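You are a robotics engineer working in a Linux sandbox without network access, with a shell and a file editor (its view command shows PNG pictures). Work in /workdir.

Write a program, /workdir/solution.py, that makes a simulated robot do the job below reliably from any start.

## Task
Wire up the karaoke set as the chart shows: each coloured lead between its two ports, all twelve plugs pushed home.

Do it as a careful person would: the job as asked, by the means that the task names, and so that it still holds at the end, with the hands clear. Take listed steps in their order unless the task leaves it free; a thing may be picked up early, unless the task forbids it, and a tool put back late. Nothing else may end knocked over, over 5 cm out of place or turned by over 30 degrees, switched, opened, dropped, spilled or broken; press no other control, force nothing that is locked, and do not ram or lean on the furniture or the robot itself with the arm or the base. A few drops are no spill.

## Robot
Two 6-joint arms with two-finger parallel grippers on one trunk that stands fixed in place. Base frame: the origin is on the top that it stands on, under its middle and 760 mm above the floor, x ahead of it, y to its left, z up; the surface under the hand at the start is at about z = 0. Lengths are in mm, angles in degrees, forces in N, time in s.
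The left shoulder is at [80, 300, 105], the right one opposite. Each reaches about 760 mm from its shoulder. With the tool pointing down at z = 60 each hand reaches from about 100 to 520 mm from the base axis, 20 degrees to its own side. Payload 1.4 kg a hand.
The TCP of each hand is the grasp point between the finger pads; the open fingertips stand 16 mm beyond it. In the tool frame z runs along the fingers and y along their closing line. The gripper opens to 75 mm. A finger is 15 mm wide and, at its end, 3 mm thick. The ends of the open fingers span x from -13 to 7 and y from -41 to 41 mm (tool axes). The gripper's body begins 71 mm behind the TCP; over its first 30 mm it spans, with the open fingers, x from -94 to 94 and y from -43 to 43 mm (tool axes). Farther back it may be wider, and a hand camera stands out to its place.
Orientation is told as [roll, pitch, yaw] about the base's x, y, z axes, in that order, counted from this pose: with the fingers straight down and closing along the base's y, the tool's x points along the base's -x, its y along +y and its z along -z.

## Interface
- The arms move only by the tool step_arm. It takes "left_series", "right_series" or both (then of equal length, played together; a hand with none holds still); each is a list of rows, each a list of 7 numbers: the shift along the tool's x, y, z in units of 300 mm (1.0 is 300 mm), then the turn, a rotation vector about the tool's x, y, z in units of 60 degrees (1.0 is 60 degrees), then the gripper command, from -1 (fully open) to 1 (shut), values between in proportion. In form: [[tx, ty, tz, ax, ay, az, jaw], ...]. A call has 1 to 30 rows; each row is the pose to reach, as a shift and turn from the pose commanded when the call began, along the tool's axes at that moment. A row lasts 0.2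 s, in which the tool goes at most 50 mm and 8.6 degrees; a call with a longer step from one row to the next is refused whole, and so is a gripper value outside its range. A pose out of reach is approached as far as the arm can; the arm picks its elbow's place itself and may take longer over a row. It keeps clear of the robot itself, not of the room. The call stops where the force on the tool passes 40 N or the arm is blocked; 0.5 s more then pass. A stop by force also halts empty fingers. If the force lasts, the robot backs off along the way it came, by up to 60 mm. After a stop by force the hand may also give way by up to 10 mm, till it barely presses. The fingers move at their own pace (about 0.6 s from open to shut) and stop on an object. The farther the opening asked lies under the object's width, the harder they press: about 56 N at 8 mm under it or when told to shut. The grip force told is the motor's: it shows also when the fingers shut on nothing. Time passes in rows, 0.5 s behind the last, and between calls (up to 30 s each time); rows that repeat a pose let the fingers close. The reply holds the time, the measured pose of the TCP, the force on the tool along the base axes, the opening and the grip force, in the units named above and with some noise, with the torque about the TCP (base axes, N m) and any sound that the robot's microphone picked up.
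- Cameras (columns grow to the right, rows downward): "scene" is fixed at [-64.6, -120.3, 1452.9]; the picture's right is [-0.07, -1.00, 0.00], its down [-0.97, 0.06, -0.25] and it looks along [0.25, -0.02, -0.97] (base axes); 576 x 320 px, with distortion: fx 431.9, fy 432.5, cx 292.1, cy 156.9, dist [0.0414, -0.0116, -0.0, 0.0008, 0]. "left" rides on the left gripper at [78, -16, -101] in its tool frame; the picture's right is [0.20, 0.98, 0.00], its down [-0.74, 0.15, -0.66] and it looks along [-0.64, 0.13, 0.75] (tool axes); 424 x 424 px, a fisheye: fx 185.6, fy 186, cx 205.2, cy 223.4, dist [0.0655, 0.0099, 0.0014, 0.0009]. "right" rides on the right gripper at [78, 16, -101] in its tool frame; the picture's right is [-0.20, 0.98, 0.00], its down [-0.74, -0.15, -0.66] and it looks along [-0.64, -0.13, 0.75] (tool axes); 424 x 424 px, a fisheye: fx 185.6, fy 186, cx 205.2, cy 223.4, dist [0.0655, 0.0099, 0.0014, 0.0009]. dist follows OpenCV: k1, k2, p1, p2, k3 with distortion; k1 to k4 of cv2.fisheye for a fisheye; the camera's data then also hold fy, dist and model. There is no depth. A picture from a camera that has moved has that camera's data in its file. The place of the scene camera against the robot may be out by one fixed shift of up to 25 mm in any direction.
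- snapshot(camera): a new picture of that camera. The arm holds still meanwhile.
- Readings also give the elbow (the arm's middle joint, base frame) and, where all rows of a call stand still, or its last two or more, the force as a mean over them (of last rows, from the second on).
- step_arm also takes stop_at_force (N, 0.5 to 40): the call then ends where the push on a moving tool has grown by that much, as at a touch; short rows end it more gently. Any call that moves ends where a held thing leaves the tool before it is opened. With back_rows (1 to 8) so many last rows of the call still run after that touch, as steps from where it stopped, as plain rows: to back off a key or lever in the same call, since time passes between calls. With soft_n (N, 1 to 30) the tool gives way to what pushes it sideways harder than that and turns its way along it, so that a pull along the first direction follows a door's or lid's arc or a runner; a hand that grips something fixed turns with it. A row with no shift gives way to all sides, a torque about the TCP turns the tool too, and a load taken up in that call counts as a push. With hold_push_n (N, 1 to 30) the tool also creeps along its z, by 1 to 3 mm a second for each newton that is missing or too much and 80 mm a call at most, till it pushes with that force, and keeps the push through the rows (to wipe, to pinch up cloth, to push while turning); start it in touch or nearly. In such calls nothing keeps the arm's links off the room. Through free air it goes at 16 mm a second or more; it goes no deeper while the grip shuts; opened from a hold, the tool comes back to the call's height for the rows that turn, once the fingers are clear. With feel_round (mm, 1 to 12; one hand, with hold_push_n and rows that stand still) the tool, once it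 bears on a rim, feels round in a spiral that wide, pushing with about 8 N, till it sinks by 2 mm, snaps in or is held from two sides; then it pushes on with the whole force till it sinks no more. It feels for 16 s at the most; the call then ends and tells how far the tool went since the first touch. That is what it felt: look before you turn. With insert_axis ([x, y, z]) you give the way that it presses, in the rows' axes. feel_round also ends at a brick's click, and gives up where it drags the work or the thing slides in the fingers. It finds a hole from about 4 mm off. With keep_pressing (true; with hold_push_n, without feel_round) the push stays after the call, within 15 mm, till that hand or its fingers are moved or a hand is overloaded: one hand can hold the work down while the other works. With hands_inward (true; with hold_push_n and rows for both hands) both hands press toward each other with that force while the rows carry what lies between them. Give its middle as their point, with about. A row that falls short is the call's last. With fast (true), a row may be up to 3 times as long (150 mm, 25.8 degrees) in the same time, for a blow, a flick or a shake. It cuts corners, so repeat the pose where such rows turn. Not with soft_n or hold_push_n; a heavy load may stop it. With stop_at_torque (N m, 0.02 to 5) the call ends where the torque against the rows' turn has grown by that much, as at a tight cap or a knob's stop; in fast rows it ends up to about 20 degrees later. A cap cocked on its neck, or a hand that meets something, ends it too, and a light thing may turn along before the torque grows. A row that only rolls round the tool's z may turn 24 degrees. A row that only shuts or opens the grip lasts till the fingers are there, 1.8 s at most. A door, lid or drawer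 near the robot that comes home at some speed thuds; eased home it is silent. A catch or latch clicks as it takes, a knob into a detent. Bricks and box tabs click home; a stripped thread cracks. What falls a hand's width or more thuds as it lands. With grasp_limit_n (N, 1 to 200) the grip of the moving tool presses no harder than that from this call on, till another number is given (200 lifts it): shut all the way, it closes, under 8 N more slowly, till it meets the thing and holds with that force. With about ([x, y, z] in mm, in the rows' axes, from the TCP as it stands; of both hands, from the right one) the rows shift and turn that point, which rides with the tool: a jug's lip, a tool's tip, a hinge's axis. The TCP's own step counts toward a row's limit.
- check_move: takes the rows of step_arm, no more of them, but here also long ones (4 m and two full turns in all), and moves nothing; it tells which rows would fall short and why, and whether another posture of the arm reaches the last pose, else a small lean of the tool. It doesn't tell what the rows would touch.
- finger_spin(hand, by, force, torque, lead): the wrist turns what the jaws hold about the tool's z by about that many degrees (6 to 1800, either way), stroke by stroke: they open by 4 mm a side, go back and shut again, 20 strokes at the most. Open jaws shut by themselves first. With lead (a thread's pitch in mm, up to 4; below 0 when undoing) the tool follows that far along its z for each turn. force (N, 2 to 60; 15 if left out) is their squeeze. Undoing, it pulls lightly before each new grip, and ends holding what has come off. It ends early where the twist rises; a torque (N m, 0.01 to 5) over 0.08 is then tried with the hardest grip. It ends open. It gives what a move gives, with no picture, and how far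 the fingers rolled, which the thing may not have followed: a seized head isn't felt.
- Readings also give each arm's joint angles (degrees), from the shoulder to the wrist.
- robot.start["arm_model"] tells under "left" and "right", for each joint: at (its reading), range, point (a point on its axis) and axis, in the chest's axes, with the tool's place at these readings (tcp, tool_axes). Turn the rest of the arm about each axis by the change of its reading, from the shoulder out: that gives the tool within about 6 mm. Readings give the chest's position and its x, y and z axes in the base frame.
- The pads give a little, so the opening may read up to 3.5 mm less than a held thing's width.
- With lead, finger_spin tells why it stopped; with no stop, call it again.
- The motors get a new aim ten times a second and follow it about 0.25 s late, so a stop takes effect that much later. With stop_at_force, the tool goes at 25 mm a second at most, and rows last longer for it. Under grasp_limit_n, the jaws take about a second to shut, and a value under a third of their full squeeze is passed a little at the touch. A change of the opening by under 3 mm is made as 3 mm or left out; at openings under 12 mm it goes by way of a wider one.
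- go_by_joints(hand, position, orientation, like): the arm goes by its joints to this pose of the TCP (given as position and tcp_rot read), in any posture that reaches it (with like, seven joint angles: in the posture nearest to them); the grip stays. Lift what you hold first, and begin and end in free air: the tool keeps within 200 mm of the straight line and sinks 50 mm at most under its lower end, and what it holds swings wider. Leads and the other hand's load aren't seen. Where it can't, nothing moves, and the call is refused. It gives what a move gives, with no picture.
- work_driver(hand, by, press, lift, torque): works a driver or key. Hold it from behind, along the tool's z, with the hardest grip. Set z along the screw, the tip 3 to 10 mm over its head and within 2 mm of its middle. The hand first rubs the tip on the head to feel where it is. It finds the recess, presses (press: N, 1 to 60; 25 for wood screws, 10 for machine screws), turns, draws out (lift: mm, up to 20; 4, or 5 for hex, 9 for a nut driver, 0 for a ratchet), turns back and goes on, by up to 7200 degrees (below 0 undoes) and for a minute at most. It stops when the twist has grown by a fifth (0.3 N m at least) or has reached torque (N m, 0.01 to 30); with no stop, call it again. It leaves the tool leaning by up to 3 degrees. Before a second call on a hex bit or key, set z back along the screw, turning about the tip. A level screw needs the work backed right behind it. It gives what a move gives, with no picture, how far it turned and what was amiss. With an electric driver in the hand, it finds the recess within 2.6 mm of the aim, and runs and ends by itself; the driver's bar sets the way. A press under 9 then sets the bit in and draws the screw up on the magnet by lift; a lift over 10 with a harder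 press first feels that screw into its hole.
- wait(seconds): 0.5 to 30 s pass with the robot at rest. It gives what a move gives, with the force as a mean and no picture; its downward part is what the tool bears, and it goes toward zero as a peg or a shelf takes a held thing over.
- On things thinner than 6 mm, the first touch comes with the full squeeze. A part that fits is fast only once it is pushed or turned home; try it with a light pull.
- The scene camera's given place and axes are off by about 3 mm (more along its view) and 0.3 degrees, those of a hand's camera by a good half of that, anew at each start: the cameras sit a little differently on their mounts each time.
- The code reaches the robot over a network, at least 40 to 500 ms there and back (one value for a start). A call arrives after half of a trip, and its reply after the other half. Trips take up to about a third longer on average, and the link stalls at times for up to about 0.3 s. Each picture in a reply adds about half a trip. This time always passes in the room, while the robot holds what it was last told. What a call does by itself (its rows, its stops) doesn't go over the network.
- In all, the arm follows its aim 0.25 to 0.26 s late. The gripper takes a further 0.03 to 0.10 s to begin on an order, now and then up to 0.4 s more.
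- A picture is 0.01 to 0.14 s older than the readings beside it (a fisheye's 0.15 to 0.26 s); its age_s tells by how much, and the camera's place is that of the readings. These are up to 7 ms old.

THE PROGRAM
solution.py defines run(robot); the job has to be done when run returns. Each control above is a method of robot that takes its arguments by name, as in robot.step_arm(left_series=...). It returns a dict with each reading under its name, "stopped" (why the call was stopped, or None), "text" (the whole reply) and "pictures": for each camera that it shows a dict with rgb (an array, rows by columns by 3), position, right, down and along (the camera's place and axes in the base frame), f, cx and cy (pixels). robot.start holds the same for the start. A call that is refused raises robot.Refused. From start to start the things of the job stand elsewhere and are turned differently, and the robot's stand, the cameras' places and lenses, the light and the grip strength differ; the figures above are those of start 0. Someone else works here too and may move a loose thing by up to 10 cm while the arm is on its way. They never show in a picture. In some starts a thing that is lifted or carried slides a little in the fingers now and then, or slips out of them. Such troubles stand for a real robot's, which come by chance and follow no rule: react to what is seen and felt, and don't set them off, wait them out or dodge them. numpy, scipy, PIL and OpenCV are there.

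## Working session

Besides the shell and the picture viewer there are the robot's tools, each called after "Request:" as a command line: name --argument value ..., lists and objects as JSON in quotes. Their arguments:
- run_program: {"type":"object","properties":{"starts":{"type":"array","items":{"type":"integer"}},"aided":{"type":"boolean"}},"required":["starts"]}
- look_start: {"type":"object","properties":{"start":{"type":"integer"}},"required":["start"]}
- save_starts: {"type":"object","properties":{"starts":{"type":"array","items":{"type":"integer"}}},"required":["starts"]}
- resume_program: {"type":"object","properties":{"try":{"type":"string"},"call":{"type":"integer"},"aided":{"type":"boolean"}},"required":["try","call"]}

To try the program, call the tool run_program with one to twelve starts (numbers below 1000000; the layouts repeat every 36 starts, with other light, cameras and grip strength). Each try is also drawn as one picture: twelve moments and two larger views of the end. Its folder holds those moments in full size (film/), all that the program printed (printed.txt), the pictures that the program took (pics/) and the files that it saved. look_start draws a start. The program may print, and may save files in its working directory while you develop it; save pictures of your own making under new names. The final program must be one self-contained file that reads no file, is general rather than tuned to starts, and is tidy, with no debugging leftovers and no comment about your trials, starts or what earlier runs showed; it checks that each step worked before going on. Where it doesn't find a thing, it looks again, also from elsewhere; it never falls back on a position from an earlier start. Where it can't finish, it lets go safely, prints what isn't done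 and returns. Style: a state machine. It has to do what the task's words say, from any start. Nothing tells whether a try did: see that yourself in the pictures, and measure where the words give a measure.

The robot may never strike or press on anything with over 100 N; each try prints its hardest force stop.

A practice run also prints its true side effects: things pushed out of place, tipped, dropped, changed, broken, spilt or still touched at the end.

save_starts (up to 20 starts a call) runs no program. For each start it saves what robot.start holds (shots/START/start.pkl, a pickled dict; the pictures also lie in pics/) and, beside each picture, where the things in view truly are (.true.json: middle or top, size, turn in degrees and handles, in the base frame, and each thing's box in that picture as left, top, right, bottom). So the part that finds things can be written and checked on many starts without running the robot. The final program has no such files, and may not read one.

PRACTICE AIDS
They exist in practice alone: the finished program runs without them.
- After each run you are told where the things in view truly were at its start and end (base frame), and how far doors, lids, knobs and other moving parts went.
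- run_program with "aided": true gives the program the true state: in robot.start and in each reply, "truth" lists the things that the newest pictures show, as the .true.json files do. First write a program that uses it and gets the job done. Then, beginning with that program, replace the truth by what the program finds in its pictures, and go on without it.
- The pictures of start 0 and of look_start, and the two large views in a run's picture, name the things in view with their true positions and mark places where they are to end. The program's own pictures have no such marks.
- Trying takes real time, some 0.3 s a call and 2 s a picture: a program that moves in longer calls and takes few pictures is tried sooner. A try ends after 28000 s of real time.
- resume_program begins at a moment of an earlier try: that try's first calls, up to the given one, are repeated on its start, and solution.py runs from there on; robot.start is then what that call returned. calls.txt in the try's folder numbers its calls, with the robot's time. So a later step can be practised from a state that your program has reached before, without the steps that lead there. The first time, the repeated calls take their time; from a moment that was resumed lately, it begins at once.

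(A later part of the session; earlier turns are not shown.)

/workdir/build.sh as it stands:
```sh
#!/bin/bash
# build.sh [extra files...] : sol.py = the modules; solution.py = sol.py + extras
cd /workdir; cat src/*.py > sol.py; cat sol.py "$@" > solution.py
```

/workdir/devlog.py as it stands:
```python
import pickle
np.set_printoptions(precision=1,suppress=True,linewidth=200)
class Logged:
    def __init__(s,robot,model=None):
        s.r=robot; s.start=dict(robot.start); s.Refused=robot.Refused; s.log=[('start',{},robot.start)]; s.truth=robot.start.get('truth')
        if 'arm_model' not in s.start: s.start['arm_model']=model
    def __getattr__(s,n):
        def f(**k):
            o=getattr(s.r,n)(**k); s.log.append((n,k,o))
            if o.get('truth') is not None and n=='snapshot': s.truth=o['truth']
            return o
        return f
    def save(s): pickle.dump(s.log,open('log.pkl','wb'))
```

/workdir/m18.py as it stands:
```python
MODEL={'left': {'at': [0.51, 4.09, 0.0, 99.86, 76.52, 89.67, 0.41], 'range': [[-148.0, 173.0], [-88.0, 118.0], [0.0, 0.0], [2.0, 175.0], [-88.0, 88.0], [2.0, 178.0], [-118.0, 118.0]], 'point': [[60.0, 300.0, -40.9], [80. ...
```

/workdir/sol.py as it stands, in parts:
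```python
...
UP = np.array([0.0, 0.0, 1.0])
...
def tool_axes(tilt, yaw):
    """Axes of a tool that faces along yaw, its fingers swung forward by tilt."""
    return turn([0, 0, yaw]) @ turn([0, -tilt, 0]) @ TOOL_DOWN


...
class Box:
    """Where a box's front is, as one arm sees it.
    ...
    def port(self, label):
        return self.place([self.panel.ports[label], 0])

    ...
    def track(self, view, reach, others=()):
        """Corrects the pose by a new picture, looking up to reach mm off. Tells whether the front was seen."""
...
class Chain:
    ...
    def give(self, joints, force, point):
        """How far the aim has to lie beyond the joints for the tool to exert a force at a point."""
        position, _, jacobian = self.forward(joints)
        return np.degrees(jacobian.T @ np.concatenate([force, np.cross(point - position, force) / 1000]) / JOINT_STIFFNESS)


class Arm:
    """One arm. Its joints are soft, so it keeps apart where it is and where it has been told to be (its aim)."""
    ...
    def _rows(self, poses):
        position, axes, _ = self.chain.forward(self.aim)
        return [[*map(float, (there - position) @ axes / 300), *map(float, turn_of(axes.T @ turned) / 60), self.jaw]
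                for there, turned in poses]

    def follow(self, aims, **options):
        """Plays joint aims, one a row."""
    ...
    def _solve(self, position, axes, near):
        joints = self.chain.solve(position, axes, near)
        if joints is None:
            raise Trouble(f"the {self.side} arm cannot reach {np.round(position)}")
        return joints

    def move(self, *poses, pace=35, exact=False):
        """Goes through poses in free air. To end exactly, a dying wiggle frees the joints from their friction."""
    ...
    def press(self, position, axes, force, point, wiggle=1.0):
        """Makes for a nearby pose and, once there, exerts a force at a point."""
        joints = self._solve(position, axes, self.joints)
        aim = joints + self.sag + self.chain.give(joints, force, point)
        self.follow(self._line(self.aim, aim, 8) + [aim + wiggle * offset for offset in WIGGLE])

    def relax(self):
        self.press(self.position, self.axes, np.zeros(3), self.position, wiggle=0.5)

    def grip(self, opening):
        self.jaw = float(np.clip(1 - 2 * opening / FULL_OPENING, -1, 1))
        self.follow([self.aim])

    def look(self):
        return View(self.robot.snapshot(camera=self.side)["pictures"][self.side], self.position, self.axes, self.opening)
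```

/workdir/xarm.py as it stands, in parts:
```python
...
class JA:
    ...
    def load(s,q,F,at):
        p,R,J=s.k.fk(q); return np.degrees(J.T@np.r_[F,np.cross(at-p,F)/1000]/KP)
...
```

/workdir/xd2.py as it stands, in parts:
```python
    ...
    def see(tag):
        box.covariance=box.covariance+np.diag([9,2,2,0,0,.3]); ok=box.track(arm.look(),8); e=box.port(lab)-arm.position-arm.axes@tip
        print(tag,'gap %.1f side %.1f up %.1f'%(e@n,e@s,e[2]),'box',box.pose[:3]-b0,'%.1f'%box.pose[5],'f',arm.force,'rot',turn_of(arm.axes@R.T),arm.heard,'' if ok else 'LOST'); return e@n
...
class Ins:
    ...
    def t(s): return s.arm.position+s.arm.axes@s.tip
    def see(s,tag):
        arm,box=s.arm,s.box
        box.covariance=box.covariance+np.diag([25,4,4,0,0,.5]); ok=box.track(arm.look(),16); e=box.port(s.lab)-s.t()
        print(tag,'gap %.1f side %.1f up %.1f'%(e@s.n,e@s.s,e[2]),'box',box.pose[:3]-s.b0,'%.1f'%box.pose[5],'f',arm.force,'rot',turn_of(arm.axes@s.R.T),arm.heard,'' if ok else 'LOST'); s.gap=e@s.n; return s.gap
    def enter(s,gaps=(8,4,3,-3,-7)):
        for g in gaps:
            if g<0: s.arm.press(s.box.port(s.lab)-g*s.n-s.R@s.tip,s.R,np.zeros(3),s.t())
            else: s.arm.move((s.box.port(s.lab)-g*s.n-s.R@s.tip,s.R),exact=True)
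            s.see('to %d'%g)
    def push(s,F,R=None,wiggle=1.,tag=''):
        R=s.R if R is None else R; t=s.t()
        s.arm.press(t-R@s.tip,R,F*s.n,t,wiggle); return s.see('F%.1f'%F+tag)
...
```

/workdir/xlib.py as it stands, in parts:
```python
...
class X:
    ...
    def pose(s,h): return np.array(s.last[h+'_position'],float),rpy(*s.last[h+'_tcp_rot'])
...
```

Request:
resume_program --try "015_start18" --call 28

```text
start 18: the program ran to its end; ended at 132 s after 51 calls; force stops 0; side effects: kk red lead b is still touched; picture: runs/024_start18/film.png
truly, at the start (base frame, mm): blue lead middle [170.0, 43.0, 3.0]; blue plug middle [281.0, -175.0, 8.0], turned -90.0 degrees; blue plug middle [265.0, 266.0, 8.0], turned -89.0 degrees; yellow lead middle [171.0, 47.0, 5.0]; yellow plug middle [273.0, -129.0, 8.0], turned -90.0 degrees; yellow plug middle [240.0, 228.0, 8.0], turned -86.0 degrees; green lead middle [174.0, 54.0, 3.0]; green plug middle [241.0, -90.0, 8.0], turned -98.0 degrees; green plug middle [249.0, 180.0, 8.0], turned -98.0 degrees; purple lead middle [208.0, -460.0, 2.0]; purple plug middle [268.0, -320.0, 6.0], turned -86.0 degrees; purple plug middle [275.0, -593.0, 6.0], turned -87.0 degrees; red lead middle [201.0, -452.0, 2.0]; red plug middle [282.0, -275.0, 6.0], turned -90.0 degrees; red plug middle [282.0, -630.0, 6.0], turned -90.0 degrees; orange lead middle [133.0, -445.0, 3.0]
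truly, at the end (base frame, mm): blue lead middle [170.0, 43.0, 3.0]; blue plug middle [281.0, -175.0, 8.0], turned -90.0 degrees; blue plug middle [265.0, 266.0, 8.0], turned -89.0 degrees; yellow lead middle [171.0, 47.0, 5.0]; yellow plug middle [273.0, -129.0, 8.0], turned -90.0 degrees; yellow plug middle [240.0, 228.0, 8.0], turned -86.0 degrees; green lead middle [174.0, 54.0, 3.0]; green plug middle [241.0, -90.0, 8.0], turned -98.0 degrees; green plug middle [249.0, 180.0, 8.0], turned -98.0 degrees; purple lead middle [208.0, -460.0, 2.0]; purple plug middle [268.0, -320.0, 6.0], turned -86.0 degrees; red lead middle [254.0, -364.0, 8.0]; red plug middle [283.0, -269.0, 6.0], turned -119.0 degrees; red plug middle [439.0, -457.0, 30.0], turned -91.0 degrees; orange lead middle [133.0, -445.0, 3.0]; orange plug middle [245.0, -229.0, 8.0], turned -92.0 degrees
 box [-0.6 -1.  -0.2] 0.1 f [ 0.7 -0.3 -0.3] rot [-0.1 -0.  -0. ]  
to 4 gap 4.1 side -0.9 up -0.6 box [-0.3 -1.7 -0.1] 0.1 f [-0.4  0.5 -0.1] rot [-0.   0.   0.1]  
to 3 gap 3.0 side 1.9 up 0.1 box [-0.8 -1.  -0.3] -0.1 f [-0.5  0.  -0.2] rot [-0.1 -0.1 -0.3]  
to 1 gap 2.2 side -1.2 up -0.1 box [-0.3 -1.   0. ] -0.0 f [-0.2  0.  -0.1] rot [0.1 0.1 0.1]  
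touch gap -1.3 side 0.9 up -0.5 box [-0.4 -0.8 -0.4] 0.1 f [-0.3  0.1 -0.4] rot [-0.3 -0.1 -0.1]  
search 0.0 0.0 gap -3.4 side 0.1 up -0.7 box [-0.3 -0.5 -0. ] 0.1 f [ 0.1 -0.5 -0.2] rot [ 0.1 -0.3  0.3]  
search 0.0 0.0 gap -3.9 side 0.1 up -0.6 box [ 0.4 -0.1 -0. ] 0.2 f [-1.8  0.1  1.4] rot [ 0.  -0.1  0.1]  
search 0.0 0.0 gap -4.3 side 0.5 up -0.1 box [0.5 0.6 0.5] 0.2 f [-4.6  0.5  1.2] rot [0.1 0.  0.1]  
search 1.2 0.0 gap -4.3 side 0.4 up -0.5 box [0.9 0.7 0.3] 0.3 f [-3.1 -1.4  1.3] rot [-0.1 -0.  -0. ]  
search 0.0 1.2 gap -4.4 side 0.4 up -0.4 box [0.8 0.6 0.5] 0.3 f [-3.   0.   0.5] rot [-0.1  0.2  0. ]  
search -1.2 0.0 gap -4.4 side 0.4 up -0.5 box [0.9 0.6 0.3] 0.3 f [-3.7 -0.9  0.6] rot [ 0.1 -0.1  0.3]  
search 0.0 -1.2 gap -4.8 side 0.2 up -0.1 box [0.8 0.5 0.3] 0.3 f [-4.8 -0.2  0.1] rot [ 0.  -0.1  0.2]  
F4.0 gap -5.1 side 0.6 up -0.1 box [0.9 0.8 0.6] 0.3 f [-4.3  0.4 -0.3] rot [0.1 0.1 0.1]  
F6.0 gap -7.4 side 0.2 up -0.1 box [1.  0.7 0.9] 0.1 f [-3.5 -0.7  0.8] rot [-0.2 -0.2  0.3]  
F8.5 0 0 gap -7.8 side 0.4 up -0.6 box [1.8 1.1 1.3] 0.4 f [-10.7   1.   -0.8] rot [-0.1 -0.1  0.3]  
F8.5 1 0 gap -7.6 side 0.2 up -0.2 box [2.2 0.5 1.3] 0.8 f [-7.   0.1 -0.2] rot [0.1 1.  0.2]  
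F8.5 -1 0 gap -8.7 side 0.2 up -0.5 box [2.  0.7 1.2] 0.7 f [-8.1  0.9 -0.1] rot [-0.1 -1.2  0.3]  
F8.5 0 1 gap -8.9 side 0.2 up -0.3 box [ 2.4 -0.3  1.1] 0.8 f [-8.1  0.6 -0.5] rot [-0.1  0.1  1.1]  
F8.5 0 -1 gap -9.1 side 0.1 up -0.2 box [ 2.4 -0.5  1.3] 0.9 f [-8.6  0.3 -0.1] rot [-0.1  0.  -0.8]  
F8.5 2 0 gap -9.5 side 0.3 up 0.6 box [ 2.9 -1.6  1.3] 1.3 f [-5.2 -2.   0.1] rot [-0.4  1.9  0.1]  
F8.5 -2 0 gap -10.0 side -0.1 up 0.9 box [ 2.4 -1.7  1.5] 1.4 f [-7.5 -1.7  1.3] rot [-0.1 -1.7  0.3]  
F8.5 0 2 gap -9.7 side -0.5 up 1.2 box [ 3.  -2.1  1.2] 1.5 f [-7.2 -0.8  2. ] rot [-0.1  0.1  2. ]  
F8.5 0 -2 gap -9.9 side 0.6 up 1.4 box [ 3.  -1.6  1.3] 1.3 f [-8.6 -1.   0.7] rot [-0.3  0.2 -1.5]  
F8.5 0 0 gap -10.2 side 0.2 up 1.7 box [ 2.8 -1.8  1.2] 1.3 f [-8.  -0.7  0.1] rot [-0.   0.1  0.2]  
relaxed gap -10.3 side 0.1 up 1.5 box [ 0.9 -3.5 -0.1] 1.0 f [-1.2  0.8 -0.1] rot [-0.2  0.7 -0.2]
```

```bash
cd /workdir && cat >> xd2.py <<'EOF'
def jab(s,F0,F1,hold=1,back=None):
    arm=s.arm; t=s.t(); q=arm._solve(t-s.R@s.tip,s.R,arm.joints); A=lambda F: q+arm.sag+arm.chain.give(q,F*s.n,t)
    arm.follow([A(F0)]*3+[A(F1)]*hold+[A(F0 if back is None else back)]*4,fast=True)
    return s.see('jab %.0f %.0f'%(F0,F1))
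EOF
cat > e19.py <<'EOF'
def run(robot):
    r=Logged(robot,MODEL); arm=Arm(r,'right'); arm.jaw=1.
    try:
        b=Box('MUSIC',[457.5,-425.2,32.7,-2,0,.4]); b.track(arm.look(),6)
        R=tool_axes(45,-1.4); tip=R.T@np.array([45.3,-.9,-11.0]); I=Ins(arm,b,'R',tip,tool_axes(45,0)); I.enter()
        for F in (6,8): I.push(F)
        for F1 in (16,20,24,27,27):
            jab(I,7,F1,back=4)
            if 'snap' in arm.heard or (b.pose[:3]-I.b0)[0]>35: break
        arm.relax(); I.see('relaxed')
    finally: r.save()
EOF
./build.sh devlog.py m18.py xd2.py e19.py
```

```text
(no output)
```

Request:
resume_program --try "015_start18" --call 28

```text
start 18: the program crashed; ended at 78 s after 28 calls; force stops 0; side effects: kk red lead b is still touched; picture: runs/025_start18/film.png
truly, at the start (base frame, mm): blue lead middle [170.0, 43.0, 3.0]; blue plug middle [281.0, -175.0, 8.0], turned -90.0 degrees; blue plug middle [265.0, 266.0, 8.0], turned -89.0 degrees; yellow lead middle [171.0, 47.0, 5.0]; yellow plug middle [273.0, -129.0, 8.0], turned -90.0 degrees; yellow plug middle [240.0, 228.0, 8.0], turned -86.0 degrees; green lead middle [174.0, 54.0, 3.0]; green plug middle [241.0, -90.0, 8.0], turned -98.0 degrees; green plug middle [249.0, 180.0, 8.0], turned -98.0 degrees; purple lead middle [208.0, -460.0, 2.0]; purple plug middle [268.0, -320.0, 6.0], turned -86.0 degrees; purple plug middle [275.0, -593.0, 6.0], turned -87.0 degrees; red lead middle [201.0, -452.0, 2.0]; red plug middle [282.0, -275.0, 6.0], turned -90.0 degrees; red plug middle [282.0, -630.0, 6.0], turned -90.0 degrees; orange lead middle [133.0, -445.0, 3.0]
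truly, at the end (base frame, mm): blue lead middle [170.0, 43.0, 3.0]; blue plug middle [281.0, -175.0, 8.0], turned -90.0 degrees; blue plug middle [265.0, 266.0, 8.0], turned -89.0 degrees; yellow lead middle [171.0, 47.0, 5.0]; yellow plug middle [273.0, -129.0, 8.0], turned -90.0 degrees; yellow plug middle [240.0, 228.0, 8.0], turned -86.0 degrees; green lead middle [174.0, 54.0, 3.0]; green plug middle [241.0, -90.0, 8.0], turned -98.0 degrees; green plug middle [249.0, 180.0, 8.0], turned -98.0 degrees; purple lead middle [208.0, -460.0, 2.0]; purple plug middle [268.0, -320.0, 6.0], turned -86.0 degrees; red lead middle [266.0, -367.0, 10.0]; red plug middle [283.0, -269.0, 6.0], turned -119.0 degrees; red plug middle [454.0, -457.0, 33.0], turned -89.0 degrees; orange lead middle [133.0, -445.0, 3.0]; orange plug middle [245.0, -229.0, 8.0], turned -92.0 degrees
to 8 gap 5.8 side -0.9 up 0.8 box [-0.4 -0.7  0.1] 0.2 f [-1.   0.7 -0.5] rot [-0.3  0.1 -0.1]  
to 4 gap 3.9 side -0.9 up 0.0 box [-0.6 -1.1 -0.1] 0.1 f [0.1 0.1 0. ] rot [ 0.1  0.1 -0.1]  
to 3 gap 2.6 side 1.1 up -1.6 box [-0.6 -1.2 -0.3] -0.0 f [-0.6  0.2  0.1] rot [-0.1 -0.4  0. ]  
to 1 gap 3.0 side -0.5 up 0.5 box [-0.4 -1.1 -0.4] 0.0 f [-0.6  0.8  0.1] rot [-0.1  0.3  0. ]  
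touch gap -0.6 side -0.1 up 0.9 box [-0.7 -1.2 -0.1] -0.1 f [-0.1  0.2 -0.5] rot [ 0.1  0.1 -0.1]  
search 0.0 0.0 gap -2.6 side 0.1 up -0.5 box [-0.3 -1.2 -0.1] -0.0 f [-1.7  1.5 -0.8] rot [ 0.1 -0.5  0.1]  
search 0.0 0.0 gap -3.8 side 0.1 up -0.2 box [-0.1 -0.   0.2] 0.2 f [-1.5  0.6  1.3] rot [ 0.2 -0.2  0.1]  
search 0.0 0.0 gap -4.5 side 0.1 up -0.4 box [0.5 0.6 0.2] 0.2 f [-5.2 -0.4  1.5] rot [ 0.2 -0.3  0. ]  
search 1.2 0.0 gap -4.6 side 0.1 up -0.3 box [0.6 0.7 0.3] 0.3 f [-4.  -0.7  2.7] rot [-0.  -0.2 -0.1]  
F6.0 gap -7.0 side 0.2 up -0.5 box [0.8 0.7 0.7] 0.2 f [-6.8  0.8  0.2] rot [-0.1 -0.4  0.2]  
F8.0 gap -8.1 side -0.1 up -0.0 box [1.4 0.9 1.3] 0.3 f [-6.4 -1.   0.4] rot [ 0.1 -0.3  0.3]  
jab 7 16 gap -8.5 side -0.1 up -1.2 box [ 9.  -2.5  0.9] 1.8 f [-3.4 -1.4 -2.2] rot [-1.  -1.4 -0.1]  
jab 7 20 gap -8.9 side -0.0 up -2.7 box [16.8 -4.7  2.5] 1.9 f [ 0.1  1.5 -5.5] rot [-0.7 -1.5  1.1]  
Traceback (most recent call last):
  File "solution.py", line 648, in run
    jab(I,7,F1,back=4)
    ~~~^^^^^^^^^^^^^^^
  File "solution.py", line 639, in jab
    arm.follow([A(F0)]*3+[A(F1)]*hold+[A(F0 if back is None else back)]*4,fast=True)
    ~~~~~~~~~~^^^^^^^^^^^^^^^^^^^^^^^^^^^^^^^^^^^^^^^^^^^^^^^^^^^^^^^^^^^^^^^^^^^^^^
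  File "solution.py", line 507, in follow
    reply = self.robot.step_arm(**{self.side + "_series": rows}, **options)
  File "solution.py", line 565, in f
    o=getattr(s.r,n)(**k); s.log.append((n,k,o))
Refused: row 5 steps farther than a row can; nothing moved
```

```bash
cd /workdir && cat >> xd2.py <<'EOF'
def regrip(s,down=10,fwd=0):
    arm=s.arm; arm.relax(); t=s.t(); arm.grip(24); arm.move((arm.position-down*UP+fwd*s.n,s.R),exact=True); arm.grip(0); s.tip=arm.axes.T@(t-arm.position); arm.relax(); s.see('regrip w%.1f'%arm.opening)
def push2(s,F,N,back=4):
    t=s.t(); s.arm.press(t-s.R@s.tip,s.R,F*s.n-N*UP,t-back*s.n); return s.see('F%.1f N%.1f'%(F,N))
EOF
cat > e20.py <<'EOF'
def run(robot):
    r=Logged(robot,MODEL); arm=Arm(r,'right'); arm.jaw=1.
    try:
        b=Box('MUSIC',[457.5,-425.2,32.7,-2,0,.4]); b.track(arm.look(),6)
        R=tool_axes(45,-1.4); tip=R.T@np.array([45.3,-.9,-11.0]); I=Ins(arm,b,'R',tip,tool_axes(45,0)); I.enter()
        for F in (6,8): I.push(F)
        regrip(I,10,4)
        for F in (4,8,9.5,11,12.5,14,15.5,17,18.5,20,21.5,23):
            push2(I,F,max(0,(F-7.5)/.65))
            if 'snap' in arm.heard or (b.pose[:3]-I.b0)[0]>25: break
        arm.relax(); I.see('relaxed')
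    finally: r.save()
EOF
./build.sh devlog.py m18.py xd2.py e20.py
```

```text
(no output)
```

Request:
resume_program --try "015_start18" --call 28

```text
start 18: the program ran to its end; ended at 146 s after 55 calls; force stops 0; side effects: kk red lead b is still touched; picture: runs/026_start18/film.png
truly, at the start (base frame, mm): blue lead middle [170.0, 43.0, 3.0]; blue plug middle [281.0, -175.0, 8.0], turned -90.0 degrees; blue plug middle [265.0, 266.0, 8.0], turned -89.0 degrees; yellow lead middle [171.0, 47.0, 5.0]; yellow plug middle [273.0, -129.0, 8.0], turned -90.0 degrees; yellow plug middle [240.0, 228.0, 8.0], turned -86.0 degrees; green lead middle [174.0, 54.0, 3.0]; green plug middle [241.0, -90.0, 8.0], turned -98.0 degrees; green plug middle [249.0, 180.0, 8.0], turned -98.0 degrees; purple lead middle [208.0, -460.0, 2.0]; purple plug middle [268.0, -320.0, 6.0], turned -86.0 degrees; purple plug middle [275.0, -593.0, 6.0], turned -87.0 degrees; red lead middle [201.0, -452.0, 2.0]; red plug middle [282.0, -275.0, 6.0], turned -90.0 degrees; red plug middle [282.0, -630.0, 6.0], turned -90.0 degrees; orange lead middle [133.0, -445.0, 3.0]
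truly, at the end (base frame, mm): blue lead middle [170.0, 43.0, 3.0]; blue plug middle [281.0, -175.0, 8.0], turned -90.0 degrees; blue plug middle [265.0, 266.0, 8.0], turned -89.0 degrees; yellow lead middle [171.0, 47.0, 5.0]; yellow plug middle [273.0, -129.0, 8.0], turned -90.0 degrees; yellow plug middle [240.0, 228.0, 8.0], turned -86.0 degrees; green lead middle [174.0, 54.0, 3.0]; green plug middle [241.0, -90.0, 8.0], turned -98.0 degrees; green plug middle [249.0, 180.0, 8.0], turned -98.0 degrees; purple lead middle [208.0, -460.0, 2.0]; purple plug middle [268.0, -320.0, 6.0], turned -86.0 degrees; purple plug middle [275.0, -593.0, 6.0], turned -87.0 degrees; red lead middle [252.0, -363.0, 8.0]; red plug middle [283.0, -269.0, 6.0], turned -119.0 degrees; red plug middle [437.0, -454.0, 29.0], turned -91.0 degrees; orange lead middle [133.0, -445.0, 3.0]
 rot [-0.3  0.1 -0.1]  
to 4 gap 4.1 side -0.9 up 0.3 box [-0.4 -1.  -0. ] 0.2 f [ 0.9 -0.5 -0.2] rot [ 0.1 -0.  -0.1]  
to 3 gap 2.1 side 1.4 up -1.0 box [-0.6 -0.7 -0.2] -0.0 f [-0.7 -0.1  0.4] rot [-0.2 -0.2  0.1]  
to 1 gap 3.0 side -1.5 up 0.2 box [-0.5 -1.4 -0.2] -0.1 f [-0.9  0.9 -0.8] rot [ 0.1  0.3 -0.1]  
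touch gap -1.4 side 0.8 up 0.5 box [-0.6 -0.8  0.1] -0.1 f [ 1.2 -0.7  0.1] rot [ 0.1 -0.2  0.1]  
search 0.0 0.0 gap -2.7 side -0.0 up -0.6 box [-0.3 -0.7 -0. ] 0.0 f [-1.6  0.4 -0.1] rot [ 0.  -0.4  0.2]  
search 0.0 0.0 gap -3.5 side 0.1 up -0.3 box [0.1 0.2 0.2] 0.2 f [-2.8 -0.3  0.5] rot [ 0.1 -0.2  0.2]  
search 0.0 0.0 gap -4.2 side 0.5 up -0.1 box [0.4 0.6 0.5] 0.2 f [-3.9 -0.1  0.2] rot [ 0.2 -0.4  0.1]  
search 1.2 0.0 gap -4.5 side 0.2 up -0.3 box [0.4 0.4 0.3] 0.3 f [-4.8  1.4  0.1] rot [-0.1 -0.1  0.1]  
F6.0 gap -5.9 side 0.3 up -0.7 box [1.  0.8 0.7] 0.3 f [-6.3  0.8 -1.1] rot [-0.1 -0.5  0.2]  
F8.0 gap -8.0 side 0.1 up -0.2 box [1.5 0.9 1.2] 0.3 f [-8.2  0.1  0.2] rot [ 0.1 -0.6  0.3]  
regrip w10.8 gap -8.4 side -0.1 up -0.3 box [-1.  -0.8 -0.3] -0.0 f [ 1.1 -0.3  0.1] rot [ 0.1 -0.1 -0.1]  
F4.0 N0.0 gap -8.3 side 0.0 up -0.1 box [0.3 0.6 0.6] 0.1 f [-2.5  0.5  0.5] rot [ 0.4 -0.2  0.5]  
F8.0 N0.8 gap -8.4 side -0.1 up -0.3 box [1.  1.2 0.8] 0.4 f [-6.9 -0.7  2.4] rot [ 0.1 -0.1  0.2]  
F9.5 N3.1 gap -8.5 side -0.2 up -0.2 box [0.9 1.5 0.7] 0.4 f [-7.5 -2.3  2.7] rot [ 0.1 -0.1  0.1]  
F11.0 N5.4 gap -8.8 side -0.2 up -0.1 box [0.6 1.4 0.1] 0.3 f [-8.6 -0.3  4.3] rot [ 0.1 -0.  -0. ]  
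F12.5 N7.7 gap -9.3 side -0.3 up -0.3 box [ 0.4  1.6 -0.6] 0.3 f [-10.6  -2.    7.4] rot [0.1 0.  0.1]  
F14.0 N10.0 gap -9.9 side -0.4 up 0.2 box [ 0.1  1.5 -0.7] 0.3 f [-12.8   0.4   9.8] rot [-0.1  0.  -0.1]  
F15.5 N12.3 gap -10.0 side -0.2 up 0.3 box [ 0.2  1.8 -1.3] 0.3 f [-13.7  -0.6  10.9] rot [0.1 0.1 0.1]  
F17.0 N14.6 gap -10.4 side -0.2 up 1.6 box [-0.2  1.9 -1.4] 0.3 f [-15.4   0.2  12.8] rot [0.1 0.1 0.1]  
F18.5 N16.9 gap -10.8 side 0.0 up 1.8 box [-0.3  2.2 -2.1] 0.2 f [-17.2   0.9  15. ] rot [-0.1  0.2 -0. ]  
F20.0 N19.2 gap -10.6 side -0.3 up 2.3 box [-0.3  2.2 -2.2] 0.3 f [-17.8  -0.7  19.5] rot [ 0.1  0.4 -0.1]  
F21.5 N21.5 gap -10.1 side 0.1 up 2.0 box [-0.2  2.6 -3.4] 0.3 f [-21.1  -0.7  21.2] rot [0.4 0.3 0.1]  
F23.0 N23.8 gap -10.7 side -0.5 up 2.8 box [-1.1  2.5 -5.6] 0.3 f [-17.9  -1.4  23.9] rot [ 0.3  1.  -0. ]  
relaxed gap -10.4 side -0.0 up 2.4 box [-0.7  0.6 -0.7] 0.1 f [-1.1 -0.5  2.5] rot [-0.1  0.6 -0.3]
```

```bash
cd /workdir && cat >> xd2.py <<'EOF'
def fork(s,L,gap=6):
    """rear: rear face of the body; contact: tool pose at which the front edge touches it"""
    arm=s.arm; arm.relax(); s.rear=s.t()-L*s.n; s.d0=(s.box.port(s.lab)-s.rear)@s.n; arm.grip(24)
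    s.hit=lambda d: s.box.port(s.lab)-(s.d0+15-d)*s.n-3*UP
    arm.move((arm.position-15*s.n,s.R),(s.hit(-18),s.R),exact=True); s.box.track(arm.look(),6); arm.grip(gap); arm.look()
def feel(s,F=3):
    arm=s.arm; arm.move((s.hit(-3),s.R)); arm.press(s.hit(0),s.R,F*s.n,s.hit(0)+15*s.n+3*UP,wiggle=.5)
    s.box.covariance=s.box.covariance+np.diag([25,4,4,0,0,.5]); ok=s.box.track(arm.look(),16)
    print('   feel',arm.position-s.hit(0),'box',s.box.pose[:3]-s.b0,'%.1f'%s.box.pose[5],arm.force,arm.heard,ok,arm.opening)
def tap(s,run,over,hold=1):
    arm=s.arm; arm.move((s.hit(-run),s.R)); A=lambda d: arm._solve(s.hit(d),s.R,arm.joints)+arm.sag
    arm.follow([A(over)]*hold+[A(-12)]*4,fast=True); h=arm.heard
    s.box.covariance=s.box.covariance+np.diag([25,4,4,0,0,.5]); ok=s.box.track(arm.look(),16)
    print('tap',run,over,'box',s.box.pose[:3]-s.b0,'%.1f'%s.box.pose[5],h,ok); return h
EOF
cat > e21.py <<'EOF'
def run(robot):
    r=Logged(robot,MODEL); arm=Arm(r,'right'); arm.jaw=1.
    try:
        b=Box('MUSIC',[457.5,-425.2,32.7,-2,0,.4]); b.track(arm.look(),6)
        R=tool_axes(45,-1.4); tip=R.T@np.array([45.3,-.9,-11.0]); I=Ins(arm,b,'R',tip,tool_axes(45,0)); I.enter()
        for F in (6,8): I.push(F)
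        fork(I,46); feel(I)
        for run,over in ((35,30),(40,45),(45,60),(50,80)):
            h=tap(I,run,over); feel(I)
            if 'snap' in h or (b.pose[:3]-I.b0)[0]>35: break
        arm.grip(24); arm.move((arm.position+[-30,0,40],arm.axes)); arm.look()
    finally: r.save()
EOF
./build.sh devlog.py m18.py xd2.py e21.py
```

```text
(no output)
```

Request:
resume_program --try "015_start18" --call 28

```text
start 18: the program ran to its end; ended at 121 s after 53 calls; force stops 0; side effects: none; picture: runs/027_start18/film.png
truly, at the start (base frame, mm): blue lead middle [170.0, 43.0, 3.0]; blue plug middle [281.0, -175.0, 8.0], turned -90.0 degrees; blue plug middle [265.0, 266.0, 8.0], turned -89.0 degrees; yellow lead middle [171.0, 47.0, 5.0]; yellow plug middle [273.0, -129.0, 8.0], turned -90.0 degrees; yellow plug middle [240.0, 228.0, 8.0], turned -86.0 degrees; green lead middle [174.0, 54.0, 3.0]; green plug middle [241.0, -90.0, 8.0], turned -98.0 degrees; green plug middle [249.0, 180.0, 8.0], turned -98.0 degrees; purple lead middle [208.0, -460.0, 2.0]; purple plug middle [268.0, -320.0, 6.0], turned -86.0 degrees; purple plug middle [275.0, -593.0, 6.0], turned -87.0 degrees; red lead middle [201.0, -452.0, 2.0]; red plug middle [282.0, -275.0, 6.0], turned -90.0 degrees; red plug middle [282.0, -630.0, 6.0], turned -90.0 degrees; orange lead middle [133.0, -445.0, 3.0]
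truly, at the end (base frame, mm): blue lead middle [170.0, 43.0, 3.0]; blue plug middle [281.0, -175.0, 8.0], turned -90.0 degrees; blue plug middle [265.0, 266.0, 8.0], turned -89.0 degrees; yellow lead middle [171.0, 47.0, 5.0]; yellow plug middle [273.0, -129.0, 8.0], turned -90.0 degrees; yellow plug middle [240.0, 228.0, 8.0], turned -86.0 degrees; green lead middle [174.0, 54.0, 3.0]; green plug middle [241.0, -90.0, 8.0], turned -98.0 degrees; green plug middle [249.0, 180.0, 8.0], turned -98.0 degrees; purple lead middle [208.0, -460.0, 2.0]; purple plug middle [268.0, -320.0, 6.0], turned -86.0 degrees; red lead middle [269.0, -365.0, 8.0]; red plug middle [283.0, -269.0, 6.0], turned -119.0 degrees; red plug middle [459.0, -458.0, 30.0], turned -88.0 degrees; orange lead middle [133.0, -445.0, 3.0]; orange plug middle [245.0, -229.0, 8.0], turned -92.0 degrees
to 8 gap 5.8 side -0.9 up 0.8 box [-0.4 -0.7  0.1] 0.2 f [-1.   0.7 -0.5] rot [-0.3  0.1 -0.1]  
to 4 gap 3.9 side -0.9 up 0.0 box [-0.6 -1.1 -0.1] 0.1 f [0.1 0.1 0. ] rot [ 0.1  0.1 -0.1]  
to 3 gap 3.2 side 1.1 up -0.9 box [-0.5 -1.1 -0.3] -0.0 f [-1.5  1.  -0.4] rot [-0.1 -0.3  0.1]  
to 1 gap 2.1 side -1.4 up 0.2 box [-0.6 -1.3 -0.3] -0.1 f [-0.2  0.6 -0.6] rot [ 0.1  0.2 -0.1]  
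touch gap -0.7 side 0.0 up 0.6 box [-0.6 -1.3 -0.1] 0.0 f [-0.1  0.3 -0.4] rot [-0.   0.1  0.1]  
search 0.0 0.0 gap -2.5 side 0.1 up -0.5 box [ 0.  -0.4 -0. ] 0.1 f [-1.   0.5 -0.6] rot [ 0.1 -0.4  0.3]  
search 0.0 0.0 gap -3.7 side 0.1 up -0.3 box [ 0.  -0.1  0.2] 0.3 f [-1.3  0.5  1.2] rot [ 0.  -0.1  0.2]  
search 0.0 0.0 gap -4.5 side 0.2 up -0.5 box [0.3 0.6 0.3] 0.3 f [-3.4  0.1 -0.1] rot [ 0.1 -0.2  0.4]  
search 1.2 0.0 gap -4.6 side 0.1 up -0.3 box [0.7 0.6 0.5] 0.3 f [-2.8 -0.1  1.4] rot [-0.1 -0.1  0.1]  
F6.0 gap -5.8 side 0.2 up -0.3 box [1.  0.7 1.1] 0.4 f [-4.7  0.3  0.1] rot [-0.1 -0.2  0.1]  
F8.0 gap -7.8 side 0.3 up -0.6 box [1.3 0.9 1.1] 0.3 f [-8.2  0.5 -1.1] rot [ 0.  -0.5  0.3]  
   feel [-8.3 -0.1 -3.8] box [-0.2  1.2  0.5] 0.2 [-6.4  0.8  0.3]  True 5.3
tap 35 30 box [ 1.1 -2.2  0.2] 0.3  True
   feel [-5.4 -0.5 -4. ] box [ 1.3 -0.   0.9] 0.5 [-2.9 -0.7  0.4]  True 5.3
tap 40 45 box [ 4.1 -3.4  0.3] 1.2  True
   feel [-4.6 -1.8  0.3] box [ 5.4 -1.1  0.6] 1.7 [-3.2  0.1  1.6]  True 5.3
tap 45 60 box [13.1 -5.   0.3] 2.9 snap True
   feel [ 3.2 -1.5  0.7] box [10.4 -3.9  0.7] 1.9 [-5.4  1.3  0.1]  True 5.3
```

```bash
cd /workdir && cat > e22.py <<'EOF'
import re
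def run(robot):
    r=Logged(robot,MODEL); arm=Arm(r,'right'); L=Arm(r,'left')
    L.move(([260,420,280],tool_axes(40,30))); arm.move(([330,-297,130],tool_axes(30,0)))
    ys=(200,100,0,-100,-150,-200,-230,-260,-300,-340,-370,-400,-450,-500,-600,-700)
    print('           ',' '.join('%4d'%y for y in ys))
    for tilt,z,yaw in [(45,20,0),(45,40,0),(45,90,0),(38,20,0),(38,40,0),(38,27,0),(30,20,0),(15,20,0),(0,20,0),(30,130,0),(45,20,30),(45,20,-30),(45,20,60),(0,20,60),(0,20,-60),(-15,20,0)]:
        out=[]
        for y in ys:
            xs=np.arange(400,100,-10); R=tool_axes(tilt,yaw)
            o=robot.check_move(right_series=arm._rows([(np.array([x,y,z]),R) for x in xs]))
            t=o.get('right hand would fall short')
            if t is None: out.append('  ok')
            else:
                m=re.match(r'rows? ([\d, and]+)',t); k=int(re.findall(r'\d+',t)[0])
                out.append('%4d'%(xs[k-1]+10) if k>1 else '   X')
                if (tilt,z,yaw,y) in((45,20,0,-300),(45,20,0,200),(45,20,0,-100),(0,20,0,-300)): print(t[:300])
        print('%3d %3d %3d'%(tilt,z,yaw),' '.join(out))
EOF
./build.sh devlog.py m18.py xd2.py e22.py
```

```text
(no output)
```

Request:
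run_program --starts '[18]' --aided true

```text
start 18: the program ran to its end; ended at 33 s after 258 calls; force stops 0; side effects: none; picture: runs/028_start18/film.png
truly, at the start (base frame, mm): blue lead middle [170.0, 43.0, 3.0]; blue plug middle [281.0, -175.0, 8.0], turned -90.0 degrees; blue plug middle [265.0, 266.0, 8.0], turned -89.0 degrees; yellow lead middle [171.0, 47.0, 5.0]; yellow plug middle [273.0, -129.0, 8.0], turned -90.0 degrees; yellow plug middle [240.0, 228.0, 8.0], turned -86.0 degrees; green lead middle [174.0, 54.0, 3.0]; green plug middle [241.0, -90.0, 8.0], turned -98.0 degrees; green plug middle [249.0, 180.0, 8.0], turned -98.0 degrees; purple lead middle [208.0, -460.0, 2.0]; purple plug middle [268.0, -320.0, 6.0], turned -86.0 degrees; purple plug middle [275.0, -593.0, 6.0], turned -87.0 degrees; red lead middle [201.0, -452.0, 2.0]; red plug middle [282.0, -275.0, 6.0], turned -90.0 degrees; red plug middle [282.0, -630.0, 6.0], turned -90.0 degrees; orange lead middle [133.0, -445.0, 3.0]
truly, at the end (base frame, mm): blue lead middle [170.0, 43.0, 3.0]; blue plug middle [281.0, -175.0, 8.0], turned -90.0 degrees; blue plug middle [265.0, 266.0, 8.0], turned -89.0 degrees; yellow lead middle [171.0, 47.0, 5.0]; yellow plug middle [273.0, -129.0, 8.0], turned -90.0 degrees; yellow plug middle [240.0, 228.0, 8.0], turned -86.0 degrees; green lead middle [174.0, 54.0, 3.0]; green plug middle [241.0, -90.0, 8.0], turned -98.0 degrees; green plug middle [249.0, 180.0, 8.0], turned -98.0 degrees; purple lead middle [208.0, -460.0, 2.0]; purple plug middle [268.0, -320.0, 6.0], turned -86.0 degrees; purple plug middle [275.0, -593.0, 6.0], turned -87.0 degrees; red lead middle [201.0, -452.0, 2.0]; red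 plug middle [282.0, -275.0, 6.0], turned -90.0 degrees; red plug middle [282.0, -630.0, 6.0], turned -90.0 degrees; orange lead middle [133.0, -445.0, 3.0]
             200  100    0 -100 -150 -200 -230 -260 -300 -340 -370 -400 -450 -500 -600 -700
row 1, 2, 3, 17, 18, 19, 20, 21, 22, 23, 24, 25, 26, 27, 28, 29, 30 (row 1: the arm can't take that pose from this posture; short by 12.0 mm and 0.0 degrees; no clear posture reaches the last pose from here)
row 30 (row 30: the arm would meet the robot's body; short by 11.0 mm and 0.0 degrees; no clear posture reaches the last pose from here; it does with the tool turned by [0.0, 15.0, 0.0] degrees about the base axes)
row 17, 18, 19, 20, 21, 22, 23, 24, 25, 26, 27, 28, 29, 30 (row 17: the arm would meet the robot's body; short by 12.0 mm and 0.0 degrees; no clear posture reaches the last pose from here)
 45  20   0    X   ok  210  120  150  240  260  260  250  250  260  250  150   ok   ok   ok
 45  40   0    X   ok  210  120  120  230  260  260  270  270  260  250  120   ok   ok   ok
 45  90   0    X   ok  180   ok   ok  150  160  260  280  280  270  150   ok   ok   ok   ok
 38  20   0    X   ok  200   ok  140  230  250  250  260  260  250  250  140   ok   ok   ok
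 38  40   0    X   ok  180   ok  120  160  170  250  270  270  260  150   ok   ok   ok   ok
 38  27   0    X   ok  200   ok  130  230  250  250  270  270  250  250  130   ok   ok   ok
 30  20   0    X   ok  180   ok  130  210  230  250  270  260  250  230  130   ok   ok   ok
 15  20   0    X   ok  150   ok  120  140  150  220  260  250  240  140   ok   ok   ok   ok
row 19, 20, 21, 22, 23, 24, 25, 26, 27, 28, 29, 30 (row 19: the arm would meet the robot's body; short by 4.0 mm and 0.0 degrees; no clear posture reaches the last pose from here)
  0  20   0    X    X   ok   ok   ok  120  130  180  230  220  210  120   ok   ok   ok    X
 30 130   0    X    X  140   ok   ok  120  130  130  210  200  130   ok   ok   ok   ok    X
 45  20  30  180  180  170   ok  240  250  240  250  240  240  200  180  170  180  190  210
 45  20 -30    X  210  190  180  170  180  170  200  230  220  230  230  230  200   ok   ok
 45  20  60  170  160  120  200  200  210  200  210  190  200  220  250  290  330    X    X
  0  20  60    X    X   ok   ok   ok  190  200  180  180  180  170  160  130  140  200  260
  0  20 -60    X  260  200  140  130  160  170  190  180  160  160  160  130   ok   ok    X
-15  20   0    X    X    X   ok   ok   ok   ok  140  200  190  180   ok   ok   ok    X    X
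```

```bash
cd /workdir && cat runs/028_start18/printed.txt | cut -c1-320
```

```text
             200  100    0 -100 -150 -200 -230 -260 -300 -340 -370 -400 -450 -500 -600 -700
row 1, 2, 3, 17, 18, 19, 20, 21, 22, 23, 24, 25, 26, 27, 28, 29, 30 (row 1: the arm can't take that pose from this posture; short by 12.0 mm and 0.0 degrees; no clear posture reaches the last pose from here)
row 30 (row 30: the arm would meet the robot's body; short by 11.0 mm and 0.0 degrees; no clear posture reaches the last pose from here; it does with the tool turned by [0.0, 15.0, 0.0] degrees about the base axes)
row 17, 18, 19, 20, 21, 22, 23, 24, 25, 26, 27, 28, 29, 30 (row 17: the arm would meet the robot's body; short by 12.0 mm and 0.0 degrees; no clear posture reaches the last pose from here)
 45  20   0    X   ok  210  120  150  240  260  260  250  250  260  250  150   ok   ok   ok
 45  40   0    X   ok  210  120  120  230  260  260  270  270  260  250  120   ok   ok   ok
 45  90   0    X   ok  180   ok   ok  150  160  260  280  280  270  150   ok   ok   ok   ok
 38  20   0    X   ok  200   ok  140  230  250  250  260  260  250  250  140   ok   ok   ok
 38  40   0    X   ok  180   ok  120  160  170  250  270  270  260  150   ok   ok   ok   ok
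 38  27   0    X   ok  200   ok  130  230  250  250  270  270  250  250  130   ok   ok   ok
 30  20   0    X   ok  180   ok  130  210  230  250  270  260  250  230  130   ok   ok   ok
 15  20   0    X   ok  150   ok  120  140  150  220  260  250  240  140   ok   ok   ok   ok
row 19, 20, 21, 22, 23, 24, 25, 26, 27, 28, 29, 30 (row 19: the arm would meet the robot's body; short by 4.0 mm and 0.0 degrees; no clear posture reaches the last pose from here)
  0  20   0    X    X   ok   ok   ok  120  130  180  230  220  210  120   ok   ok   ok    X
 30 130   0    X    X  140   ok   ok  120  130  130  210  200  130   ok   ok   ok   ok    X
 45  20  30  180  180  170   ok  240  250  240  250  240  240  200  180  170  180  190  210
 45  20 -30    X  210  190  180  170  180  170  200  230  220  230  230  230  200   ok   ok
 45  20  60  170  160  120  200  200  210  200  210  190  200  220  250  290  330    X    X
  0  20  60    X    X   ok   ok   ok  190  200  180  180  180  170  160  130  140  200  260
  0  20 -60    X  260  200  140  130  160  170  190  180  160  160  160  130   ok   ok    X
-15  20   0    X    X    X   ok   ok   ok   ok  140  200  190  180   ok   ok   ok    X    X
```

```bash
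cd /workdir && cat > p1.py <<'EOF'
import pickle,json,glob,numpy as np
for s in range(36):
    P={}
    for f in glob.glob(f'shots/{s}/pics/*.true.json'):
        for t in list(json.load(open(f)).values())[1]:
            if 'plug' in t['name']: P[(t['name'][0:2],*map(int,t['centre'][:2]))]=t['yaw']+90
    print(s,' '.join('%s(%d,%d,%d)%s'%(*k,a,'*' if abs(abs(k[2])-300)<115 and k[1]<285 else '') for k,a in sorted(P.items(),key=lambda k:-k[0][2])))
EOF
python3 p1.py
```

```text
0 bl(224,323,4)* ye(259,274,2)* gr(294,236,-1) gr(288,-34,-1) ye(275,-81,2) bl(253,-116,4) re(282,-225,0)* pu(265,-278,-10)* pu(232,-541,-7) re(282,-580,0)
1 bl(312,323,-3) ye(303,275,1) gr(287,237,0) gr(283,-34,-1) ye(296,-80,-1) bl(289,-116,-3) re(278,-224,-1)* pu(303,-270,-10) pu(257,-536,-10) re(271,-579,-1)
2 bl(302,320,-3) ye(281,276,-7)* gr(288,235,-9) gr(271,-21,1) ye(293,-71,0) bl(292,-121,-5) re(262,-222,2)* pu(261,-255,-2)* pu(240,-525,-4) re(263,-577,0)
3 bl(223,318,10)* ye(290,280,0) gr(248,246,0)* gr(253,-20,2) ye(290,-75,0) bl(299,-116,10) re(258,-241,-5)* pu(262,-271,-8)* pu(232,-537,-6) re(259,-595,-6)
4 bl(295,318,1) ye(303,280,-10) gr(252,235,-4)* gr(248,-29,0) ye(230,-67,-11) bl(298,-121,0) re(263,-224,0)* pu(266,-280,2)* pu(277,-550,2) re(263,-579,0)
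5 bl(257,316,-3)* ye(308,279,-5) gr(290,240,0) gr(290,-30,0) ye(275,-75,-5) bl(238,-123,-2) re(247,-232,-5)* pu(225,-274,6)* pu(255,-542,6) re(216,-585,-5)
6 bl(296,332,-1) ye(309,286,-4) gr(282,248,-3)* gr(240,-13,-1) ye(286,-68,-4) bl(283,-108,-2) re(252,-226,-5)* pu(281,-271,-3)* pu(267,-540,-3) re(240,-566,3)
7 bl(323,630,-4) gr(370,589,-9) ye(279,583,-2) gr(326,322,-9) ye(292,236,-1) bl(259,193,-4)* re(282,75,0) pu(301,27,-21) pu(227,-236,-27)* re(282,-280,0)*
8 bl(324,328,-3) ye(234,287,8)* gr(356,254,-18) gr(271,-3,-18) ye(309,-57,8) bl(288,-109,0) re(256,-216,3)* pu(278,-256,-1)* pu(275,-526,-1) re(280,-570,4)
9 bl(306,324,-6) ye(327,277,-7) gr(291,233,-5) gr(274,-28,-1) ye(286,-75,-6) bl(262,-114,-6) re(256,-220,0)* pu(298,-275,-6) pu(271,-544,-6) re(255,-575,0)
10 bl(290,322,-2) ye(300,274,-2) gr(296,239,-3) gr(282,-30,-3) ye(289,-81,-2) bl(272,-118,-2) re(249,-220,3)* pu(297,-267,-14) pu(234,-530,-14) re(267,-575,2)
11 bl(352,271,-4) ye(292,226,8) gr(276,150,-8) gr(288,-96,7) ye(301,-131,5) bl(294,-165,-5) re(276,-270,-2)* pu(258,-322,2)* pu(269,-592,2) re(266,-625,-2)
12 bl(246,326,-1)* ye(272,281,1)* gr(290,242,1) gr(295,-28,1) ye(277,-74,1) bl(236,-113,-1) re(234,-235,0)* pu(255,-269,6)* pu(282,-537,6) re(235,-590,0)
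13 bl(251,324,-1)* ye(290,282,-3) gr(316,244,-4) gr(299,-26,-4) ye(273,-73,-3) bl(243,-116,-1) re(282,-225,-1)* pu(285,-257,-7) pu(286,-501,12) re(281,-580,-2)
14 bl(278,327,-3)* ye(302,282,-3) gr(329,234,-12) gr(275,-30,-12) ye(282,-72,-3) bl(253,-113,-3) re(264,-231,3)* pu(247,-270,-1)* pu(243,-535,2) re(250,-584,4)
15 bl(286,323,-7) ye(216,279,2)* gr(323,274,-5) gr(301,5,-5) ye(243,-75,2) bl(232,-114,-7) re(225,-240,-2)* pu(259,-280,3)* pu(273,-550,3) re(271,-585,4)
16 bl(298,634,0) ye(245,585,-6) gr(294,535,2) gr(302,265,2) ye(249,231,-5)* bl(299,194,0) pu(286,158,-12) re(295,71,-8) pu(230,-105,-12) re(248,-281,-8)*
17 bl(316,628,-5) ye(256,582,0) gr(295,539,2) gr(305,269,2) ye(297,230,2) bl(270,191,-6)* re(300,79,-7) pu(290,38,-8) pu(257,-233,-12)* re(269,-274,-9)*
18 bl(265,266,1)* ye(240,228,4)* gr(249,180,-8) gr(241,-90,-8) ye(273,-129,0) bl(281,-175,0) re(282,-275,0)* pu(268,-320,4)* pu(275,-593,3) re(282,-630,0)
19 bl(331,619,-4) ye(288,573,-6) gr(329,540,-12) gr(272,276,-12)* ye(288,227,-1) bl(294,180,-8) re(282,75,1) pu(268,20,1) pu(273,-250,-1)* re(282,-280,-2)*
20 bl(259,269,0)* ye(314,223,-4) gr(314,187,-3) gr(302,-82,-3) ye(291,-131,-4) bl(261,-171,0) re(253,-202,-3)* pu(252,-330,-6)* re(248,-552,-4) pu(232,-598,-5)
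21 bl(271,325,-4)* ye(290,280,0) gr(294,247,3) gr(306,-23,3) ye(290,-75,0) bl(242,-114,-4) re(260,-220,2)* pu(266,-260,7)* pu(233,-527,8) re(269,-574,0)
22 bl(291,332,1) ye(240,282,5)* gr(333,238,-9) gr(292,-29,-9) ye(275,-63,9) bl(298,-108,2) re(294,-221,-8) pu(280,-263,4)* pu(237,-527,6) re(246,-573,-8)
23 bl(290,333,-1) ye(285,280,1) gr(303,233,-11) gr(252,-27,-9) ye(299,-74,1) bl(284,-107,-1) re(242,-221,-4)* pu(245,-260,3)* pu(261,-530,3) re(216,-575,-4)
24 bl(244,279,-3)* ye(269,232,3)* gr(308,180,-2) gr(300,-90,-2) ye(288,-123,3) bl(218,-160,-3) re(263,-278,-5)* pu(237,-310,5)* pu(253,-580,4) re(230,-630,-11)
25 bl(278,631,-1) ye(203,598,14) gr(342,589,-8) gr(305,321,-8) ye(275,236,6)* bl(272,192,-1)* re(292,85,-3) pu(280,36,-4) pu(262,-234,-4)* re(271,-269,-3)*
26 bl(258,327,5)* ye(260,290,-1)* gr(272,247,-4)* gr(256,-22,-3) ye(246,-62,-7) bl(300,-111,5) re(282,-225,0)* pu(290,-277,-17) pu(246,-523,-5) re(282,-580,0)
27 bl(302,315,-2) ye(329,278,-5) gr(272,228,-5)* gr(272,-31,1) ye(296,-76,-5) bl(281,-124,-3) re(282,-225,1)* pu(285,-280,-5) pu(277,-533,5) re(280,-580,-1)
28 bl(285,315,1) ye(289,281,-3) gr(258,246,-5)* gr(256,-24,-6) ye(267,-74,-3) bl(275,-125,-2) re(238,-219,1)* pu(253,-267,4)* pu(272,-536,4) re(251,-571,2)
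29 bl(262,328,-4)* ye(275,285,-1)* gr(344,245,-12) gr(288,-19,-12) ye(271,-70,-1) bl(228,-111,-4) re(256,-220,0)* pu(254,-260,3)* pu(266,-530,3) re(258,-575,0)
30 bl(235,314,5)* ye(290,280,0) gr(280,246,2)* gr(288,-24,2) ye(290,-75,0) bl(276,-124,5) re(253,-225,-7)* pu(282,-270,0)* pu(282,-540,0) re(232,-573,-5)
31 bl(271,334,-1)* ye(289,289,-2) gr(278,247,3)* gr(290,-23,3) ye(278,-65,-2) bl(261,-106,-1) re(261,-221,0)* pu(257,-276,5)* pu(279,-545,5) re(259,-576,0)
32 bl(264,312,2)* ye(224,273,5)* gr(288,237,0) gr(287,-33,0) ye(249,-81,5) bl(282,-127,1) re(282,-227,0)* pu(288,-256,-3) pu(272,-526,-3) re(282,-582,0)
33 bl(274,329,1)* ye(284,284,1)* gr(269,242,5)* gr(294,-27,6) ye(293,-71,1) bl(279,-111,1) re(269,-225,0)* pu(256,-259,2)* pu(265,-529,2) re(270,-580,0)
34 bl(267,322,-1)* ye(283,284,2)* gr(289,237,-1) gr(286,-33,-1) ye(293,-71,2) bl(256,-118,-1) re(224,-230,12)* pu(235,-263,-2)* pu(223,-527,3) re(279,-582,8)
35 bl(269,270,-7)* ye(278,230,-1)* gr(320,185,-9) gr(278,-82,-9) ye(273,-125,-1) bl(215,-166,-7) re(279,-259,-1)* pu(223,-314,13)* pu(259,-580,13) re(263,-613,-1)
```

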